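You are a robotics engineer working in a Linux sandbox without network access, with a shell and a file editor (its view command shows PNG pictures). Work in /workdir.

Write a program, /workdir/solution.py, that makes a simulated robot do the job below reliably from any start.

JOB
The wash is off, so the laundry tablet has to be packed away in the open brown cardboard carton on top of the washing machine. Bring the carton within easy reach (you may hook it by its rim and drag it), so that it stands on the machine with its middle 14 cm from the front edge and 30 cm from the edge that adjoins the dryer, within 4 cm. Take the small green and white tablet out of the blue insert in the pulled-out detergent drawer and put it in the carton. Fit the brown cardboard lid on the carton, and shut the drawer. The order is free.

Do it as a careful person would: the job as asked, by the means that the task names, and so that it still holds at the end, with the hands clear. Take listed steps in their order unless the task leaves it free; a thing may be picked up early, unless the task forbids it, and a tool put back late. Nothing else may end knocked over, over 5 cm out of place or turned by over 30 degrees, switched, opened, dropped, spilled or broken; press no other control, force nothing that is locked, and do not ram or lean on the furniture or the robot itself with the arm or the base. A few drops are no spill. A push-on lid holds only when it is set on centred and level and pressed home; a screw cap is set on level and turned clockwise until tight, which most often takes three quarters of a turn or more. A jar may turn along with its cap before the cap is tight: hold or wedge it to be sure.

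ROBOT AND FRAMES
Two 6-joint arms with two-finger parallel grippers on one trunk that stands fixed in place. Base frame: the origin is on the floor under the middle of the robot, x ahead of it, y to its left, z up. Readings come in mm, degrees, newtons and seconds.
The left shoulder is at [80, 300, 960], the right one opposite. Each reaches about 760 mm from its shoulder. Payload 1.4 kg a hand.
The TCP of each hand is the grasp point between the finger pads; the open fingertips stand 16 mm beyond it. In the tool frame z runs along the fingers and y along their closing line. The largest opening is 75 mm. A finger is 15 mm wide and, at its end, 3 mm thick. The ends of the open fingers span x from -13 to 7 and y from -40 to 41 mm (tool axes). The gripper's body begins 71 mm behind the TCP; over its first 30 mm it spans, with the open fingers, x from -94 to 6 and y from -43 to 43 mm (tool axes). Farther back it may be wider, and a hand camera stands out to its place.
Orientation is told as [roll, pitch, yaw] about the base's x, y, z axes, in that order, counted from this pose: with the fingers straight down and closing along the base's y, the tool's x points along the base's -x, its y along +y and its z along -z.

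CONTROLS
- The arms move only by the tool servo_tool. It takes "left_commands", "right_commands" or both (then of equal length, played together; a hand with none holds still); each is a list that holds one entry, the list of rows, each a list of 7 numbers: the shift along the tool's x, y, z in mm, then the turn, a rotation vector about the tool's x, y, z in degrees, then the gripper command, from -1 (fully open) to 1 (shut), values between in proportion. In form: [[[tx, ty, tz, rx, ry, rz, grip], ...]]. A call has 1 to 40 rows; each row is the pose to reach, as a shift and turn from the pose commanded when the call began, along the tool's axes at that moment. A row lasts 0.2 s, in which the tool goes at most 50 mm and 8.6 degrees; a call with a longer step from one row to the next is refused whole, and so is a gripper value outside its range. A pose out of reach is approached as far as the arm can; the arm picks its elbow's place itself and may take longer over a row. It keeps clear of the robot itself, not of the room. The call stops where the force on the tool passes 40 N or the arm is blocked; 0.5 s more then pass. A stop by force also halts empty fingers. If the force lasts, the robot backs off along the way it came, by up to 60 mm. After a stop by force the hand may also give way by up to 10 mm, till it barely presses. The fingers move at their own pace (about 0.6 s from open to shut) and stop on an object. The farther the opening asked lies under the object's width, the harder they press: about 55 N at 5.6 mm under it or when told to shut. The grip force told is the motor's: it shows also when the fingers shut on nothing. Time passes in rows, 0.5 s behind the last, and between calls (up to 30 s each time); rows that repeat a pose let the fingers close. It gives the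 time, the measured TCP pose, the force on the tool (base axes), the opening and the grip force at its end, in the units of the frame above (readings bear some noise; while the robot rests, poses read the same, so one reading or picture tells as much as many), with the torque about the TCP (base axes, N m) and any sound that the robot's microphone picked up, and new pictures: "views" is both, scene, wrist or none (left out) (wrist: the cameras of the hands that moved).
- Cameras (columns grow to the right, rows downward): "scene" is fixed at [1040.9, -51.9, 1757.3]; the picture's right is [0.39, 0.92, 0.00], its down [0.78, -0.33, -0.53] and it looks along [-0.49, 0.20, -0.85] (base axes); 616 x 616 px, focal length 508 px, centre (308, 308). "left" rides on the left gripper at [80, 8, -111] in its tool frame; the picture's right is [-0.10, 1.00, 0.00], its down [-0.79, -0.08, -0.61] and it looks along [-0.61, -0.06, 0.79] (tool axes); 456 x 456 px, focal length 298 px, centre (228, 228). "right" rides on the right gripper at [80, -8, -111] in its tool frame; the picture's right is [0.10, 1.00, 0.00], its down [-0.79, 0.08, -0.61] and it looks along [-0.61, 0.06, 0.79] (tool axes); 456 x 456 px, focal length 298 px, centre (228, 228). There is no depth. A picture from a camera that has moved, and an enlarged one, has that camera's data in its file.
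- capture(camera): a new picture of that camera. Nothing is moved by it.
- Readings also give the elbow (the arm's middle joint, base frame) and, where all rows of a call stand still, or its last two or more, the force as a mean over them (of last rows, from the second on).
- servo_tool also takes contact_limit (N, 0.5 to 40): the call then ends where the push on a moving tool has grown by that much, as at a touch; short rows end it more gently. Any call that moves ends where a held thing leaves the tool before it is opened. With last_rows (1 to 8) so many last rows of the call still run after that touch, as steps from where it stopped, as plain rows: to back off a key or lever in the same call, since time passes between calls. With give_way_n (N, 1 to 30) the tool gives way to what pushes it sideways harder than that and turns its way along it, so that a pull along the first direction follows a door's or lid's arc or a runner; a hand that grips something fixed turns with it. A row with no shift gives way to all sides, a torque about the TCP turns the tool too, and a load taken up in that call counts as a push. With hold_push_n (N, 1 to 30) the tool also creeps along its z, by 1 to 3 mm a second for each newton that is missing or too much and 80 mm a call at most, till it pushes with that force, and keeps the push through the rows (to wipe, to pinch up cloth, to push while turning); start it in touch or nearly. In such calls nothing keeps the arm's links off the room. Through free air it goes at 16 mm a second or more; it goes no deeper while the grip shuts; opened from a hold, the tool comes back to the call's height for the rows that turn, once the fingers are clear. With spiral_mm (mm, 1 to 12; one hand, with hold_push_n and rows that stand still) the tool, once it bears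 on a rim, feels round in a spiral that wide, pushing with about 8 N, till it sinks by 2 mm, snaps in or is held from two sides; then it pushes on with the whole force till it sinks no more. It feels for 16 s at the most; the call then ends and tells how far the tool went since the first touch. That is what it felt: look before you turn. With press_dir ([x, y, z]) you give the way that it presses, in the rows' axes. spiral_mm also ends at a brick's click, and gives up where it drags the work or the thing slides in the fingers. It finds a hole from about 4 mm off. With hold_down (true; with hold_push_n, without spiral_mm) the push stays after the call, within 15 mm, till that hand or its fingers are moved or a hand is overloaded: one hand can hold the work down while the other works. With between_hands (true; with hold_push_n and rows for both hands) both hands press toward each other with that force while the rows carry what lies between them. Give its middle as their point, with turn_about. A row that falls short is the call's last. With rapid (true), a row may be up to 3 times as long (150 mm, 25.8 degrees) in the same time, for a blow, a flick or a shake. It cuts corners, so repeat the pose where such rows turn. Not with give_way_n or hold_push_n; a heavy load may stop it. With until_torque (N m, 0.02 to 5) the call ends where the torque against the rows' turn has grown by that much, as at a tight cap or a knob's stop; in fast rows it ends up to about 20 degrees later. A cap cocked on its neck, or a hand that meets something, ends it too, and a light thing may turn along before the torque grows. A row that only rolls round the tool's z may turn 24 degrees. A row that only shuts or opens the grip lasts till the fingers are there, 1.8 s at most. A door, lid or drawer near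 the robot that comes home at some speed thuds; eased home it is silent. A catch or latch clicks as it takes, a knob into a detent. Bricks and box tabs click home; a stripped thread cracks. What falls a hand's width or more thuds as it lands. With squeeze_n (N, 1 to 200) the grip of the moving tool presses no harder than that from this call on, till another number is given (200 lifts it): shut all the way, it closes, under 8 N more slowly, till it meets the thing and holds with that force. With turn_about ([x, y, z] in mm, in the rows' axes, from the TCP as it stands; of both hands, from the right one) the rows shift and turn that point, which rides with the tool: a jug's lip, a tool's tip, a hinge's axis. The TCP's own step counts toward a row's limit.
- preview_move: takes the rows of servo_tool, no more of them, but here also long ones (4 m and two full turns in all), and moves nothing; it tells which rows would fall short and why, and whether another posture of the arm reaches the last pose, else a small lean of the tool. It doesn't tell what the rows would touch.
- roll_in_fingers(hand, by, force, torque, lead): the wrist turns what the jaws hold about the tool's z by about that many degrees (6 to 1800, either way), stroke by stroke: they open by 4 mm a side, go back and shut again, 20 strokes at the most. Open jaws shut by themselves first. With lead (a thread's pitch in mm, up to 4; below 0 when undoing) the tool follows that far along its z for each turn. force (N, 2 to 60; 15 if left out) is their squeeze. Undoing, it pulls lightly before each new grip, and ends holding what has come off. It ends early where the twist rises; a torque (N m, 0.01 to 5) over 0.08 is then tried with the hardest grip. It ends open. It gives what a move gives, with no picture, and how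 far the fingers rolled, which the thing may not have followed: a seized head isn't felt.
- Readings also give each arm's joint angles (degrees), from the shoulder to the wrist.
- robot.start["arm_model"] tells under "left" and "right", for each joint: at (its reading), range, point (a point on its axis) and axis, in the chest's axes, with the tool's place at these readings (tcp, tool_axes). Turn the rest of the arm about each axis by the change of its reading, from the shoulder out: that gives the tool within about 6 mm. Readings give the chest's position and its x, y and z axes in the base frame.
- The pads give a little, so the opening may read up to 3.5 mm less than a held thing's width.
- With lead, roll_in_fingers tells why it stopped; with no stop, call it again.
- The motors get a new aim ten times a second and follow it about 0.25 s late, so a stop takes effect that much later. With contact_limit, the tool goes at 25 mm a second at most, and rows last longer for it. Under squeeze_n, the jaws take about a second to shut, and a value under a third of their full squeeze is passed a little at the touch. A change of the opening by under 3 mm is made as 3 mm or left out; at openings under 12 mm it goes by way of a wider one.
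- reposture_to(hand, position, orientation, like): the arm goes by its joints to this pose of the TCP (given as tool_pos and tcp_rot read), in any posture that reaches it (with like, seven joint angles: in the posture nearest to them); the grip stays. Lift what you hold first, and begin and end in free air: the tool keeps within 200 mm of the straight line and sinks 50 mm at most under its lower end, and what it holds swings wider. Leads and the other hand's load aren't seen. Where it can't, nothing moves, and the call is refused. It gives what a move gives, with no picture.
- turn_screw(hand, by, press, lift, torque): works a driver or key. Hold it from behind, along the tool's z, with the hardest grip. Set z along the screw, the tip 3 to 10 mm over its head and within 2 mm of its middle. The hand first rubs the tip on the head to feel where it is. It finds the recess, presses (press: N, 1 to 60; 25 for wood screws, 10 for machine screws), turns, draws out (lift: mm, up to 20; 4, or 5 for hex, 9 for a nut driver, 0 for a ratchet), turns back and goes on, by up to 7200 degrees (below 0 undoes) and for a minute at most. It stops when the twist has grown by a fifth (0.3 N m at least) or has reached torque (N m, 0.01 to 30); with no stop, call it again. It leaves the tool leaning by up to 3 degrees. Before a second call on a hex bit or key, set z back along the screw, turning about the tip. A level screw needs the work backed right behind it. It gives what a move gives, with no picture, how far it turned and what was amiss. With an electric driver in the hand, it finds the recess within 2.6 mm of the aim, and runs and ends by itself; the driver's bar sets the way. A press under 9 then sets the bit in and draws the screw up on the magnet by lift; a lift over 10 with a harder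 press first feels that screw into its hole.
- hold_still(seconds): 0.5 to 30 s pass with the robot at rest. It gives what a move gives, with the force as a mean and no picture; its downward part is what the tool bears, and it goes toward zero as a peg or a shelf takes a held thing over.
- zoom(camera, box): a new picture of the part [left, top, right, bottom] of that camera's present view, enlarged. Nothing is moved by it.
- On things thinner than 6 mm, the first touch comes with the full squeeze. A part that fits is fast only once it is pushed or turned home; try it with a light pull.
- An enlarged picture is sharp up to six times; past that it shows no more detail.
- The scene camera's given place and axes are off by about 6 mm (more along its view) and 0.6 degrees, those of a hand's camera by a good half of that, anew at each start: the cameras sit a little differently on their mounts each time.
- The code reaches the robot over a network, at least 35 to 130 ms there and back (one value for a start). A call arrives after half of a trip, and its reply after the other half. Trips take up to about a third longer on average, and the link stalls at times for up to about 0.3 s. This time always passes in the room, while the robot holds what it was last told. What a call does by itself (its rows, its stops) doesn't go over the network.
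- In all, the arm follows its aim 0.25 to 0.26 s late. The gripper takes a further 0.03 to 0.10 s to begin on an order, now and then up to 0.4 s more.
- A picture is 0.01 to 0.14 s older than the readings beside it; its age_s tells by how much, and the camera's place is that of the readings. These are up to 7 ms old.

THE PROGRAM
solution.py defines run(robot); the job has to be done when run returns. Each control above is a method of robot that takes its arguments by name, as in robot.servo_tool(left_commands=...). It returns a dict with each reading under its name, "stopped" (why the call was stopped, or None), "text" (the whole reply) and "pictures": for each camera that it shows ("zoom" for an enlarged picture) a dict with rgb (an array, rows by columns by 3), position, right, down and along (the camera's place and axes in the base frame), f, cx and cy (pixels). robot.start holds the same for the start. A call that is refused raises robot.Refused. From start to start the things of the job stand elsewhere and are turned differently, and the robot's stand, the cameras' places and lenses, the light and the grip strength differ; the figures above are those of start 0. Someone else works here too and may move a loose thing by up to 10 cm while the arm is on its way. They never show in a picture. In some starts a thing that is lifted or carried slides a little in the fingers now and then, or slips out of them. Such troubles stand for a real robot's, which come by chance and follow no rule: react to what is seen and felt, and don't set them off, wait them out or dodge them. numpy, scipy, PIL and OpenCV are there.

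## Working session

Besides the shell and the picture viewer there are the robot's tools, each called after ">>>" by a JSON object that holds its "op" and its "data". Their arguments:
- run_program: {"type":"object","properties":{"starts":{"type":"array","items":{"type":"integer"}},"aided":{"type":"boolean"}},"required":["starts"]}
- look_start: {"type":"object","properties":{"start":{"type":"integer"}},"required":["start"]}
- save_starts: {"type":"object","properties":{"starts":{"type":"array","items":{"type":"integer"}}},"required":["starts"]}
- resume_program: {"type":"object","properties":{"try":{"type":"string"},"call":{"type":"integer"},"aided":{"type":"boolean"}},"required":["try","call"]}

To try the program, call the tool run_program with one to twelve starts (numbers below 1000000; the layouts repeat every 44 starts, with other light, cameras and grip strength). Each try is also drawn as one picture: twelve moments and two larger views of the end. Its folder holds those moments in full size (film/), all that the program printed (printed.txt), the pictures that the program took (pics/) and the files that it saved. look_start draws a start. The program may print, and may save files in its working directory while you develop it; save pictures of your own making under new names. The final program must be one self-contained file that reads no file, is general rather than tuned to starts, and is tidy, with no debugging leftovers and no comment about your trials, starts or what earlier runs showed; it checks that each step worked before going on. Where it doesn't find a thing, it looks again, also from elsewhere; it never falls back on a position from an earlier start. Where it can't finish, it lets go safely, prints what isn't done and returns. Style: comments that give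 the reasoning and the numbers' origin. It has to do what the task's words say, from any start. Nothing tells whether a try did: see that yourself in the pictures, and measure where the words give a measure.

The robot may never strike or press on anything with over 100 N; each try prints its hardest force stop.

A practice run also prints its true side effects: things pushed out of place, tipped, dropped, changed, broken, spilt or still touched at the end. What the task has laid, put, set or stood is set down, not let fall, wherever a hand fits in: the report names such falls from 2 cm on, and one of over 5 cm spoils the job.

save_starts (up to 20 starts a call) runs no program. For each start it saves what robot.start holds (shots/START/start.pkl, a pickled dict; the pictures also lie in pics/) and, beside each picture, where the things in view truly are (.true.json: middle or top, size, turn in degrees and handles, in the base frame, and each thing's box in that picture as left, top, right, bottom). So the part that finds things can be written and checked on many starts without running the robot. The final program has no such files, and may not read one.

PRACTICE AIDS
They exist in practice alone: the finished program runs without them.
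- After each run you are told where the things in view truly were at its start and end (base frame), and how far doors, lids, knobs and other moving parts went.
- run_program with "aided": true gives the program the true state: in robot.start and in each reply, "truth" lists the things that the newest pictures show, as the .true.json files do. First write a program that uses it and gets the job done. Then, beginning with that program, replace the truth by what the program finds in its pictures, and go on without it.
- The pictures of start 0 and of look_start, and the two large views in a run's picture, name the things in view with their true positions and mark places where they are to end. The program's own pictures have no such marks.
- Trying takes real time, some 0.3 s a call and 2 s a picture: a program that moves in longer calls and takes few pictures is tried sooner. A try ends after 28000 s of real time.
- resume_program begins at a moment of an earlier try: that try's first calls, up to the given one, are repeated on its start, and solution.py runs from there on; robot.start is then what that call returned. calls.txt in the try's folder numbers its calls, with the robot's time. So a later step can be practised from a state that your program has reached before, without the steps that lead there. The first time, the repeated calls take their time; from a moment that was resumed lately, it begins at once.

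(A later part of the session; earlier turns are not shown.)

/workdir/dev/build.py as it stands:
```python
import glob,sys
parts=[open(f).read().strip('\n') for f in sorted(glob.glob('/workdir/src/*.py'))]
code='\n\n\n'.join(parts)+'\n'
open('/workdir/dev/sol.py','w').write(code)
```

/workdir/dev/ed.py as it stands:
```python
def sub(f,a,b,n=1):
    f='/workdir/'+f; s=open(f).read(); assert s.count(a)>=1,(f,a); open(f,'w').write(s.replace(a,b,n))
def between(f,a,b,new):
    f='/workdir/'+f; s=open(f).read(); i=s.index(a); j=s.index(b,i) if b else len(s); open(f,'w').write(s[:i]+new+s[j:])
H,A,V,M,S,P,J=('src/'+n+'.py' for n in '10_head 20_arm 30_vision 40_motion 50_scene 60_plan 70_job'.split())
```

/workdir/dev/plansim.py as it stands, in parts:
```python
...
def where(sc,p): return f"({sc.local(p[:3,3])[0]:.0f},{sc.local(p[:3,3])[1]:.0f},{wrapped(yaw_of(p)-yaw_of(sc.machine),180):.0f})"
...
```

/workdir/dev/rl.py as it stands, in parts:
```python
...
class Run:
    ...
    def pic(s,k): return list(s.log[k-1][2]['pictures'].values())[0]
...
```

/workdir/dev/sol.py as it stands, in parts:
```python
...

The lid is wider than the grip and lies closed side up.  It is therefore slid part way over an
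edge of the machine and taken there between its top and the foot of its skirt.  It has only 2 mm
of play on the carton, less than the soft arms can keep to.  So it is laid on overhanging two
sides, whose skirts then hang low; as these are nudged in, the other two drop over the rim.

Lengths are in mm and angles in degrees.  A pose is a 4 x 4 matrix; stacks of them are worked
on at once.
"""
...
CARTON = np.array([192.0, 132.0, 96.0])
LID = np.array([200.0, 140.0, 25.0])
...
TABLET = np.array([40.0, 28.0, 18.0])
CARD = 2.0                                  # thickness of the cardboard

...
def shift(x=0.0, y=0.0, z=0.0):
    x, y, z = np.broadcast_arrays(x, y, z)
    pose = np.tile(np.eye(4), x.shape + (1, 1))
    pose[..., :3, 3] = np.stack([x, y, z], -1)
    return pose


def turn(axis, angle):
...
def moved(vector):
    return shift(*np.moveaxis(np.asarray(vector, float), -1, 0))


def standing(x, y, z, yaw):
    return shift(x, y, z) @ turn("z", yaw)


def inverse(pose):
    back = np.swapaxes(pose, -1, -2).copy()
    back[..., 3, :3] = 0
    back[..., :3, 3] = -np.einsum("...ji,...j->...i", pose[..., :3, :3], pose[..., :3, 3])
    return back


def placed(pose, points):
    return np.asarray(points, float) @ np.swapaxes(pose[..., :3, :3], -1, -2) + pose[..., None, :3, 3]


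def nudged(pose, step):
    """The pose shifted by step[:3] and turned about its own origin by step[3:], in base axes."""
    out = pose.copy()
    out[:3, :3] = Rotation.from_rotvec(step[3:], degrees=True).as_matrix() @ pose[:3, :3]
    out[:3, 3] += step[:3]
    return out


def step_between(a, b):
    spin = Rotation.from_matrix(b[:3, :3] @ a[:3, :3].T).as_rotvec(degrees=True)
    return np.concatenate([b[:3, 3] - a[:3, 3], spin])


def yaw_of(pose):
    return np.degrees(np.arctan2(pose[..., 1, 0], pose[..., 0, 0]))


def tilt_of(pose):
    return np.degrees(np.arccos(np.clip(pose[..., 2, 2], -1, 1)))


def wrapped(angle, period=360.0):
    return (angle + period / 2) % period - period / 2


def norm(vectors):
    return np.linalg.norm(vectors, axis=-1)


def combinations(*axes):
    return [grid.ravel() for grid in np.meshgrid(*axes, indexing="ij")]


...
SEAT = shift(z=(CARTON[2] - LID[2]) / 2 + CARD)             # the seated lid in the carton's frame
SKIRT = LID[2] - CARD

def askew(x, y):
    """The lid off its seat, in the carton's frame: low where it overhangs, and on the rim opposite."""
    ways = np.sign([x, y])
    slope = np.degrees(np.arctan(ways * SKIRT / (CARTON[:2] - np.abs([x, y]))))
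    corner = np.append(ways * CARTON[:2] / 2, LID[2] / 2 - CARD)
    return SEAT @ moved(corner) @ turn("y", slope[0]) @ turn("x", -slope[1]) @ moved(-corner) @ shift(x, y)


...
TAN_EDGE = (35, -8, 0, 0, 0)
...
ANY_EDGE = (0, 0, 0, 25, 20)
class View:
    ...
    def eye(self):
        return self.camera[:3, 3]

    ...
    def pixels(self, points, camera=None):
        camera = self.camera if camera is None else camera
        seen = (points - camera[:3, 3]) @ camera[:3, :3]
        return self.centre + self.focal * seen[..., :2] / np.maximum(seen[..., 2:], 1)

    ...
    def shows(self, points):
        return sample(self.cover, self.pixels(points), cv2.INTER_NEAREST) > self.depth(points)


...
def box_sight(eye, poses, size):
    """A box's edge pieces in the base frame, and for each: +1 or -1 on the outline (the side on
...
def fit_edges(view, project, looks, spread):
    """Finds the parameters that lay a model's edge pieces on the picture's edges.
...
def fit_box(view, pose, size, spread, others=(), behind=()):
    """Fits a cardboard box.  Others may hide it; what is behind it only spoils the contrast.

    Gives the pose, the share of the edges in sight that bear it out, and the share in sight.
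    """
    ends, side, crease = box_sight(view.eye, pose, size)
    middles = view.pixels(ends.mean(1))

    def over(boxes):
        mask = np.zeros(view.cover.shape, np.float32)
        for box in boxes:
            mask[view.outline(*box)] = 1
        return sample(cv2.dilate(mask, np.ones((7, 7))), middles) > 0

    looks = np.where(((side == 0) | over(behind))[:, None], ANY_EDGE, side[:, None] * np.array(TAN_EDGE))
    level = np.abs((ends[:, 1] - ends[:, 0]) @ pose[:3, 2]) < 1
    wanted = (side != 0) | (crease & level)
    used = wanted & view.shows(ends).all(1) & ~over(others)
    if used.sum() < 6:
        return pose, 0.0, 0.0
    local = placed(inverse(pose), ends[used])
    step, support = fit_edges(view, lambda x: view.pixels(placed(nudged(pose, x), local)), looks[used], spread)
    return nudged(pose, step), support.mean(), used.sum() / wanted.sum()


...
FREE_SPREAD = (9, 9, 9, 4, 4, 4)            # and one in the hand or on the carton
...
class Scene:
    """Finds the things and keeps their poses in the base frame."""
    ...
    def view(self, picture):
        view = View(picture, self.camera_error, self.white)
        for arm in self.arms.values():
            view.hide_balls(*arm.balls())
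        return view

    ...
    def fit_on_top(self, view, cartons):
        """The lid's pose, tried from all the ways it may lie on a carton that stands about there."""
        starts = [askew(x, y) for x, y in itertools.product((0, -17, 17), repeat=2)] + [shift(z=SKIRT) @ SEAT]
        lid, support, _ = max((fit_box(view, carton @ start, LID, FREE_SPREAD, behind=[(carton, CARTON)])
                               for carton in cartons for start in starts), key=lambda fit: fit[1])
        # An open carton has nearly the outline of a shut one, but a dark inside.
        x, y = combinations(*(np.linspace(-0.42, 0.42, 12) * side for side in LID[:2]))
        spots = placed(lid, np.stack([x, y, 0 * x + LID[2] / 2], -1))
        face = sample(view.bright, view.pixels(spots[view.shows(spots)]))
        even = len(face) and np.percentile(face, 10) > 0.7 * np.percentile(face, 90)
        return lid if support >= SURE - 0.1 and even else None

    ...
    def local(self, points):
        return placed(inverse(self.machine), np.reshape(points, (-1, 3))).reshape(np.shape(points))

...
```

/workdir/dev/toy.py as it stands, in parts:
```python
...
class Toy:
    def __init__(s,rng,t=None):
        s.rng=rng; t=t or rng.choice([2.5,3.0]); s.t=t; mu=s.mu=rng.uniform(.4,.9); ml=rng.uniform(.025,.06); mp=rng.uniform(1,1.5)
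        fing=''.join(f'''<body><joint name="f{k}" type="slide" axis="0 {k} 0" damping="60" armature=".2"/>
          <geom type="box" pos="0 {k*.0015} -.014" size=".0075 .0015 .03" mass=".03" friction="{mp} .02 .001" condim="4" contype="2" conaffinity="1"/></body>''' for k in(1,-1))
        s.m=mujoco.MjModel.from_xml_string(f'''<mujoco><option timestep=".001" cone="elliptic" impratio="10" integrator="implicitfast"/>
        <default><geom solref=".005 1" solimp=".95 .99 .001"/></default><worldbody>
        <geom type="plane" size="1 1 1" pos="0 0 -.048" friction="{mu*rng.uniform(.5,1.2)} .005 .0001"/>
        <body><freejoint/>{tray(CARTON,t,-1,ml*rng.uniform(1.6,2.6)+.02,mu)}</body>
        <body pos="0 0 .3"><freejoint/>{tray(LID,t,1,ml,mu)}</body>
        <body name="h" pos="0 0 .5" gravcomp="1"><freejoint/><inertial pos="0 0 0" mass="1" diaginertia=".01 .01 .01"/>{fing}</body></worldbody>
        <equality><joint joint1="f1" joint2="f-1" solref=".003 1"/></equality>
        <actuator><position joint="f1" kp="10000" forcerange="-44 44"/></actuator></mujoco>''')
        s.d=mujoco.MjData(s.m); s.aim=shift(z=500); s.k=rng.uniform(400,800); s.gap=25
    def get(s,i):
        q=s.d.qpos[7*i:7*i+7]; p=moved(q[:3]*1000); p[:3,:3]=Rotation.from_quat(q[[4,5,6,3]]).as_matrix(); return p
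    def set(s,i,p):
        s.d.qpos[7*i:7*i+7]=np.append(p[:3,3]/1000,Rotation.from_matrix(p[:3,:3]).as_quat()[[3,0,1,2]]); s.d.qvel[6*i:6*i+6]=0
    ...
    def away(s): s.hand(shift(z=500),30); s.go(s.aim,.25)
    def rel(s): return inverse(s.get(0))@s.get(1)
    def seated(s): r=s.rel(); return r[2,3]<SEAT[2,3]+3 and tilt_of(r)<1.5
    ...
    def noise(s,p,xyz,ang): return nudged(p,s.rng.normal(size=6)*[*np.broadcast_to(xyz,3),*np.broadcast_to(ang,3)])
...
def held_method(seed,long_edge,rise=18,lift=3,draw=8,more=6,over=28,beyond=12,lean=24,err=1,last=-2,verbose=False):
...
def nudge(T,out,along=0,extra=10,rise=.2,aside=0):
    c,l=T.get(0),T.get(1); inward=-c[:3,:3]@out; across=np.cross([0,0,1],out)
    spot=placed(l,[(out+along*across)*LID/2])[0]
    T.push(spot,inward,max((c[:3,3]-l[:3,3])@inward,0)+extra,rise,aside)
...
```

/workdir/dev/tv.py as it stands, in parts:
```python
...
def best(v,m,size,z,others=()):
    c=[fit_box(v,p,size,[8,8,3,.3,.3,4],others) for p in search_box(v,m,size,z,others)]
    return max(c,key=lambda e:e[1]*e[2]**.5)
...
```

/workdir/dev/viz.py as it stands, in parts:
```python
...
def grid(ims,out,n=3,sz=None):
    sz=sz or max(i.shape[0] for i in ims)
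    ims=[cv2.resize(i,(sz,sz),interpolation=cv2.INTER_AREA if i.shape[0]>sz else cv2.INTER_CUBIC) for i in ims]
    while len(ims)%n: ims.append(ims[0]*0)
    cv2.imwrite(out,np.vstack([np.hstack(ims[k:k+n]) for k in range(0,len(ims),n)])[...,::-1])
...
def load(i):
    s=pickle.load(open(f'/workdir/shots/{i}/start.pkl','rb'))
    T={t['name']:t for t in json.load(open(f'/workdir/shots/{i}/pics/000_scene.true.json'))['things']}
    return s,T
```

```bash
cd /workdir/runs && grep -h -i "heard" 012*/trace.txt | cut -c1-260 | head -12; echo; grep -h "press_lid" 012*/trace.txt 013*/trace.txt | grep -v close_view | cut -c1-230 | grep -E "pressing.glide|reach.settle" | head -20; ls 012_start0; python3 - <<'E'
import pickle
l=pickle.load(open('/workdir/runs/012_start0/log.pkl','rb'))
for t in l[-1][2]['truth']: print(t)
E
```

```text
58 shut_drawer.glide.play r x2 t88.8 [400.7, 12.1, 803.3] [4.2, -58.3, 85.4] F[-8.1, -16.9, 6.9] gap 0.0 37.5  ['heard: thud'] drawer ([404.0, 87.0, 763.0], None, None)
66 shut_drawer.glide.play r x2 t101.5 [361.5, 325.9, 786.9] [16.6, -89.4, 77.2] F[4.3, -14.5, -0.2] gap 0.0 41.5  ['heard: thud'] drawer ([366.0, 418.0, 763.0], None, None)
101 shut_drawer.glide.play r x2 t150.1 [503.9, 16.4, 805.0] [3.3, -58.9, 86.0] F[-7.2, -14.8, 4.4] gap 0.0 37.9  ['heard: thud'] drawer ([504.0, 87.0, 763.0], None, None)
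91 shut_drawer.glide.play l x2 t132.8 [640.3, -15.8, 807.2] [-71.8, -56.8, 16.3] F[-17.3, 11.5, 7.8] gap 0.0 45.6  ['heard: thud'] drawer ([694.0, -64.0, 763.0], None, None)

121 press_lid.pressing.reach.settle.glide.play l x1 t170.0 [563.1, 194.8, 973.8] [24.9, 0.2, -102.0] F[1.7, 0.8, 1.5] gap 0.0 0.1  
122 press_lid.pressing.reach.settle.glide.play l x1 t170.8 [563.2, 195.0, 973.8] [24.8, 0.2, -102.0] F[-2.9, 0.4, -1.0] gap 0.0 0.1  
123 press_lid.pressing.reach.settle.glide.play l x1 t171.6 [563.2, 195.3, 973.9] [24.8, 0.1, -102.0] F[-2.9, 1.1, -0.9] gap 0.0 0.1  
124 press_lid.pressing.glide.play l x5 t173.4 [571.4, 194.4, 959.3] [27.7, 0.2, -101.7] F[7.9, -2.6, 5.6] gap 0.0 0.0   carton ([576.0, 192.0, 898.0], 15.0, 0) tablet ([601.0, 198.0, 862.0], -170.0, 0) lid ([577.0, 194.0, 936.0], 
125 press_lid.pressing.glide.play l x1 t174.2 [571.4, 193.8, 959.1] [27.7, 0.3, -101.7] F[2.2, -2.0, 5.1] gap 0.0 0.1  
214 press_lid.pressing.reach.settle.glide.play l x1 t311.9 [426.5, 587.1, 969.4] [-0.1, -24.5, 38.2] F[-6.9, -4.7, -3.5] gap 0.0 23.6  
215 press_lid.pressing.reach.settle.glide.play l x1 t312.8 [426.5, 588.9, 973.3] [-0.1, -24.8, 38.4] F[-4.0, -3.7, -3.0] gap 0.0 23.7  
216 press_lid.pressing.reach.settle.glide.play l x1 t313.6 [426.3, 589.0, 975.8] [-0.1, -24.8, 38.4] F[-3.7, -2.7, -3.2] gap 0.0 23.4  
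217 press_lid.pressing.glide.play l x6 t315.5 [428.2, 590.3, 967.6] [0.0, -27.7, 38.3] F[2.4, 1.1, 10.6] gap 0.0 23.8   tablet ([432.0, 595.0, 862.0], -21.0, 0)
218 press_lid.pressing.glide.play l x1 t316.3 [428.5, 590.0, 967.6] [0.0, -27.7, 38.2] F[2.1, 2.0, 9.8] gap 0.0 23.8  
341 press_lid.pressing.glide.play l x6 t501.6 [667.6, 179.4, 969.5] [-43.9, 0.7, 78.5] F[4.6, 0.0, 6.3] gap 0.0 0.0   carton ([701.0, 172.0, 898.0], -97.0, 0) tablet ([679.0, 148.0, 862.0], -119.0, 0) lid ([702.0, 173.0, 936.0], -
342 press_lid.pressing.glide.play l x1 t502.4 [667.6, 179.4, 969.4] [-43.9, 0.7, 78.5] F[5.2, -0.4, 6.4] gap 0.0 0.0  
191 press_lid.pressing.reach.settle.glide.play r x1 t272.7 [608.1, -249.0, 969.9] [0.3, -37.7, 5.5] F[-1.7, -0.5, -2.5] gap 0.0 10.4  
192 press_lid.pressing.reach.settle.glide.play r x1 t273.5 [607.5, -249.6, 976.2] [0.2, -38.5, 5.4] F[5.2, 1.1, 2.6] gap 0.0 10.5  
193 press_lid.pressing.glide.play r x6 t275.4 [613.3, -251.2, 964.4] [-0.2, -41.5, 5.3] F[5.7, 0.6, 6.5] gap 0.0 10.1   carton ([622.0, -248.0, 898.0], -81.0, 0) tablet ([608.0, -223.0, 862.0], 96.0, 0) lid ([624.0, -249.0, 936.0]
194 press_lid.pressing.glide.play r x1 t276.2 [613.3, -251.2, 964.6] [-0.2, -41.5, 5.3] F[5.3, 0.7, 6.0] gap 0.0 10.3  
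calls.txt
film
film.png
log.pkl
pics
printed.txt
solution.py
states.pkl
trace.txt
{'name': 'keepsake box', 'centre': [576.0, 192.0, 898.0], 'size': [192.0, 132.0, 96.0], 'yaw': 15.0, 'tilt': 0, 'foot_top_z': [850.0, 946.0]}
{'name': 'laundry tablet', 'centre': [601.0, 198.0, 862.0], 'size': [40.0, 28.0, 18.0], 'yaw': -170.0, 'tilt': 0, 'foot_top_z': [853.0, 871.0]}
{'name': 'keepsake box lid', 'centre': [576.0, 194.0, 936.0], 'size': [200.0, 140.0, 25.0], 'yaw': -165.0, 'tilt': 0, 'foot_top_z': [924.0, 949.0]}
{'name': 'washing machine detergent drawer', 'centre': [404.0, 87.0, 763.0], 'handles': [[405.0, 3.0, 775.0]], 'moves': 'slides', 'axis': [0.0, -1.0, 0.0], 'now': -0.0, 'shut_open': [0.0, 170.0]}
{'name': 'detergent insert', 'centre': [404.0, 114.0, 766.0], 'size': [110.0, 110.0, 50.0], 'yaw': 0.0, 'tilt': 0, 'foot_top_z': [741.0, 791.0]}
```

```bash
cd /workdir/dev && python3 - <<'E'
from ed import *
sub(H,'CARD = 2.0 ','CARD = 3.0 ')
E
python3 build.py; sed -i 's/t=t or rng.choice(\[2.5,3.0\])/t=3.0/' toy.py; cat > toy4.py <<'E'
from toy import *
from multiprocessing import Pool
KW=dict(err=2,rise=10,lift=7,lean=25,draw=8,more=14,last=1,beyond=14,over=30)
def start(seed,kind):
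    if kind==0: return held_method(seed,seed%2,**KW)[0]
    rng=np.random.default_rng(seed); T=Toy(rng); s=rng.choice([-1,1],2)
    T.set(1,SEAT@standing(*(s*rng.uniform(0,30,2)),24,rng.normal()*4)); T.away(); T.away(); return T
def one(a):
    seed,kind,order,k,extra,rise,aside=a
    T=start(seed,kind); last=None
    if T.rel()[2,3]<SEAT[2,3]-5 or tilt_of(T.get(0))>5: return 20,0
    for n in range(7):
        if T.seated(): return n,norm(T.get(0)[:2,3])
        r=T.noise(T.rel(),2,.7); lows=[np.sign(r[i,2])*np.eye(3)[i] for i in(0,1) if abs(r[i,2])>.05]
        if not lows: lows=[np.sign(r[i,3])*np.eye(3)[i] for i in(0,1)]
        lows.sort(key=lambda w:order*(w@r[:3,3]))
        out=lows[0] if last is None or len(lows)<2 or lows[0]@last<.5 else lows[1]; last=out
        nudge(T,out,np.clip(-k*yaw_of(r),-.7,.7),extra,rise,T.rng.uniform(-aside,aside))
    return 9,0
if __name__=='__main__':
  with Pool(2) as p:
    for a in eval(sys.argv[1]):
        s=''
        for kind in (0,1):
            R=np.array(p.map(one,[(i,kind,*a) for i in range(80)]))
            s+=f" | {np.bincount(R[:,0].astype(int),minlength=21)[[0,1,2,3,4,5,6,9,20]]} move {R[R[:,0]<9,1].mean():.0f}"
        print(a,s,flush=True)
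E
OMP_NUM_THREADS=1 python3 toy4.py "[(1,0,10,.2,30),(-1,0,10,.2,30),(1,.15,10,.2,30),(-1,.15,10,.2,30),(1,-.15,10,.2,30),(1,.3,10,.2,30),(1,.15,16,.2,30),(1,.15,10,0,30),(1,.15,10,.4,30),(1,.15,10,.2,70)]"
```

```text
(1, 0, 10, 0.2, 30)  | [ 0 61 18  0  0  0  0  1  0] move 19 | [ 0  3 49 12  4  1  1 10  0] move 19
(-1, 0, 10, 0.2, 30)  | [ 0 65 13  1  0  0  0  1  0] move 19 | [ 0  8 46  2  1  2  2 19  0] move 20
(1, 0.15, 10, 0.2, 30)  | [ 0 61 17  1  0  0  1  0  0] move 19 | [ 0  2 52 13  8  0  5  0  0] move 21
(-1, 0.15, 10, 0.2, 30)  | [ 0 65 12  1  1  0  0  1  0] move 19 | [ 0  8 54  7  6  4  1  0  0] move 18
(1, -0.15, 10, 0.2, 30)  | [ 0 61 11  1  0  0  1  6  0] move 20 | [ 0  2 31  3  0  0  1 43  0] move 19
(1, 0.3, 10, 0.2, 30)  | [ 0 61 15  0  4  0  0  0  0] move 19 | [ 0  2 43 19 12  0  3  1  0] move 22
(1, 0.15, 16, 0.2, 30)  | [ 0 61 17  1  0  0  1  0  0] move 24 | [ 0  2 55 11  9  1  1  1  0] move 28
(1, 0.15, 10, 0, 30)  | [ 0 47 26  3  3  0  0  1  0] move 22 | [ 0  2 42 24  6  0  2  4  0] move 21
(1, 0.15, 10, 0.4, 30)  | [ 0 60 18  1  0  0  1  0  0] move 18 | [ 0  2 53 12  7  2  3  1  0] move 18
(1, 0.15, 10, 0.2, 70)  | [ 0 61 18  0  0  0  1  0  0] move 21 | [ 0  2 54 11  7  1  4  1  0] move 24
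```

```bash
cd /workdir/dev && python3 - <<'E'
from ed import *
# ---- head
between(H,'The lid is wider than the grip','Lengths are in mm','''The lid is wider than the grip and lies closed side up.  It is therefore slid part way over an
edge of the machine and taken there between its top and the foot of its skirt.  It has only 1 mm
of play on the carton, less than the soft arms can keep to, so the carton itself guides it: the
lid is laid on overhanging toward the hand, drawn sideways against one wall till its skirt falls
over the other too, and then pushed home like a sliding lid.

''')
between(H,'def askew(x, y):',None,'''def askew(fall, offset, lift=0.0):
    """The lid off its seat, in the carton's frame; fall and offset are level vectors.

    It slopes by fall across the carton and lies lift above the rim at its lowest side or corner.
    """
    slope = np.degrees(np.arctan(fall / (CARTON - np.abs(offset))))
    corner = np.sign(fall) * CARTON / 2 + [0, 0, LID[2] / 2 - CARD]
    return (SEAT @ moved(corner + [0, 0, lift]) @ turn("y", slope[..., 0]) @ turn("x", -slope[..., 1])
            @ moved(offset - corner))
''')
sub(H,'CARD = 3.0                                  # thickness of the cardboard\n','CARD = 3.0                                  # thickness of the cardboard\nBEVEL = 1.8                                 # its folds are round, so a top face ends this much sooner\n')
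# ---- vision
between(V,'    looks = np.where(((side == 0) | over(behind))','    return nudged(pose, step), support.mean()','''    local, backed = placed(inverse(pose), ends), over(behind)
    level, foot = np.abs(local[:, 1, 2] - local[:, 0, 2]) < 1, local[:, 0, 2] < 1 - size[2] / 2
    local[crease, :, :2] *= 1 - 2 * BEVEL / size[:2]
    looks = np.where(((side == 0) | backed)[:, None], ANY_EDGE, side[:, None] * np.array(TAN_EDGE))
    wanted = ((side != 0) | (crease & level)) & ~(backed & level & foot)
    used = wanted & view.shows(ends).all(1) & ~over(others)
    if used.sum() < 6:
        return pose, 0.0, 0.0
    step, support = fit_edges(view, lambda x: view.pixels(placed(nudged(pose, x), local[used])), looks[used], spread)
''')
sub(V,'local, backed = placed(inverse(pose), ends), over(behind)','local, faint = placed(inverse(pose), ends), over(behind)')
sub(V,'(side == 0) | backed)','(side == 0) | faint)'); sub(V,'~(backed & level & foot)','~(faint & level & foot)')
sub(S,'''        starts = [askew(x, y) for x, y in itertools.product((0, -17, 17), repeat=2)] + [shift(z=SKIRT) @ SEAT]
''','''        ways = np.stack(combinations((0, -1, 1), (0, -1, 1), (0,)), -1)
        starts = [*askew(SKIRT * ways, 20 * ways), shift(z=SKIRT) @ SEAT]
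''')
E
python3 build.py; cat > v4.py <<'E'
from rl import *
D=pickle.load(open('/tmp/lidset.pkl','rb')); R=[]
sc=Scene.__new__(Scene); rng=np.random.default_rng(1)
for name,k,v,C,G,t,y in D:
    if 900<G[2,3]<960: P=sc.fit_on_top(v,[nudged(C,rng.normal(size=6)*[4,4,0,0,0,2])]); s=1
    else: P,s,_=fit_box(v,nudged(G,rng.normal(size=6)*[6,6,6,2,2,2]),LID,(9,9,9,3,3,3),behind=[(C,CARTON)])
    if P is None: print(name,k,None); continue
    e=P[:3,3]-G[:3,3]; R.append([*e,tilt_of(P)-t,wrapped(yaw_of(P)-y,180)]); print(name[9:],k,f"z{G[2,3]:.0f} t{t}",np.round(R[-1],1),round(s,2),end=' | ' if len(R)%2 else '\n')
print(np.mean(R,0),np.std(R,0))
E
OMP_NUM_THREADS=1 python3 v4.py
```

```text
0 97 z885 t13 [-3.1  3.1 -4.8 -0.4  0.2] 1.0 | 0 101 z1010 t12 [-0.1  1.1 -2.7  1.1 -0.1] 0.96
0 116 z936 t0 [-0.3  0.2 -2.2  0.2  0.1] 1 | 0 129 z936 t0 [-0.7  0.5 -2.   0.2  0.3] 1
1 126 z883 t10 [-1.9 -1.1 -0.6 -0.3 -0.7] 0.96 | 1 133 z997 t16 [-2.5 -2.8 -1.  -0.9  0.2] 0.99
1 152 z947 t10 [-0.7  0.3 -4.4 -0.   0.4] 1 | 1 438 z946 t10 [-0.7  0.1 -3.4  0.6 -0.1] 1
21 127 z894 t14 [-2.3  1.6 -3.3  0.   0.1] 0.95 | 21 132 z1002 t14 [ 1.   1.8 -1.1 -0.6 -0.5] 1.0
21 145 z947 t10 [ 3.9 -0.3  3.2 -0.6  0.5] 1 | 21 222 z936 t0 [2.8 1.8 3.  0.2 0.4] 1
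4 154 z881 t9 [-0.2 -0.5  0.3 -0.1 -0.3] 0.94 | 4 161 z993 t18 [ 8.7 -2.4 11.9 -2.8 -1.4] 0.95
4 208 z881 t9 [ 0.8  0.2  0.3 -0.6  0.3] 0.97 | 4 213 z994 t18 [ 4.5 -1.5  5.3 -1.6 -0.1] 1.0
4 232 z947 t10 [ 5.   0.3  6.4 -1.1  0.7] 1 | 4 346 z936 t0 [1.1 0.2 1.  0.4 0.2] 1
5 160 z876 t7 [ 0.1 -1.6 -5.7 -0.9 -0.5] 1.0 | 5 164 z994 t19 [-1.8  0.8 -0.  -0.3  0.1] 1.0
5 186 z936 t0 [-0.2 -2.8 -3.5  0.5 -0.3] 1 | 5 198 z936 t0 [-0.7  1.2  2.6  0.6  0.7] 1
1 16 z882 t10 [-1.9  7.3 -7.5 -0.2  0.2] 0.96 | 1 21 z1001 t2 [-0.7  0.4 -4.9 -0.   0.4] 1.0
014_start1 28 None
1 490 z936 t0 [ 0.   2.9 -6.3  1.  -0.2] 1 | 1 34 z952 t16 [-0.4  2.5 -7.8 -0.9  0.4] 1
1 36 z956 t11 [-0.4  1.9 -6.4 -0.8  0.3] 1 | [ 0.34  0.57 -1.24 -0.27  0.05] [2.57 2.05 4.5  0.82 0.44]
```

```bash
cd /workdir/dev && cat > v5.py <<'E'
from rl import *
D=pickle.load(open('/tmp/lidset.pkl','rb'))
ims=[]
for name,k,v,C,G,t,y in D:
    if (name,k) in (('014_start1',28),('012_start4',161)):
        ways = np.stack(combinations((0, -1, 1), (0, -1, 1), (0,)), -1)
        im=Run(name).pic(k)['rgb'].copy(); best=(None,0)
        for st in askew(SKIRT * ways, 20 * ways) if k==28 else [inverse(C)@nudged(G,np.array([5,0,7,0,0,0]))]:
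            P,s,sh=fit_box(v,C@st,LID,FREE_SPREAD,behind=[(C,CARTON)]); print(step_between(G,P).round(1),round(s,2),round(sh,2))
            if s>best[1]: best=P,s
        e,side,cr=box_sight(v.eye,best[0],LID)
        for p in v.pixels(e[(side!=0)|cr]).mean(1): cv2.circle(im,tuple(np.round(p).astype(int)),1,(255,0,0),-1)
        ims.append(im)
viz.grid(ims,'/tmp/p.png',n=2,sz=616)
E
OMP_NUM_THREADS=1 python3 v5.py
```

```text
[ 2.8 -1.1  2.8  0.9  1.6 -0.8] 0.98 0.93
[  36.1    8.8   -9.8   16.8    0.8 -176.4] 0.56 1.0
[  41.7   17.   -13.5    7.4  -10.5 -178.7] 0.45 1.0
[  23.4    6.4   -3.2   39.1    9.3 -174.4] 0.63 1.0
[  34.6    6.8   -4.3   12.4    2.1 -175.6] 0.52 1.0
[  67.9   14.7   12.8    9.     2.8 -174.4] 0.25 1.0
[  23.4   -5.3    6.    35.6   13.4 -174.1] 0.5 1.0
[ 27.9  23.7 -14.9 -31.    3.8 176.3] 0.39 1.0
[  57.6   31.4   -3.    16.9  -15.1 -171.3] 0.14 1.0
[ 20.5  14.2  -4.7 -46.5  -2.2 172.9] 0.59 1.0
```

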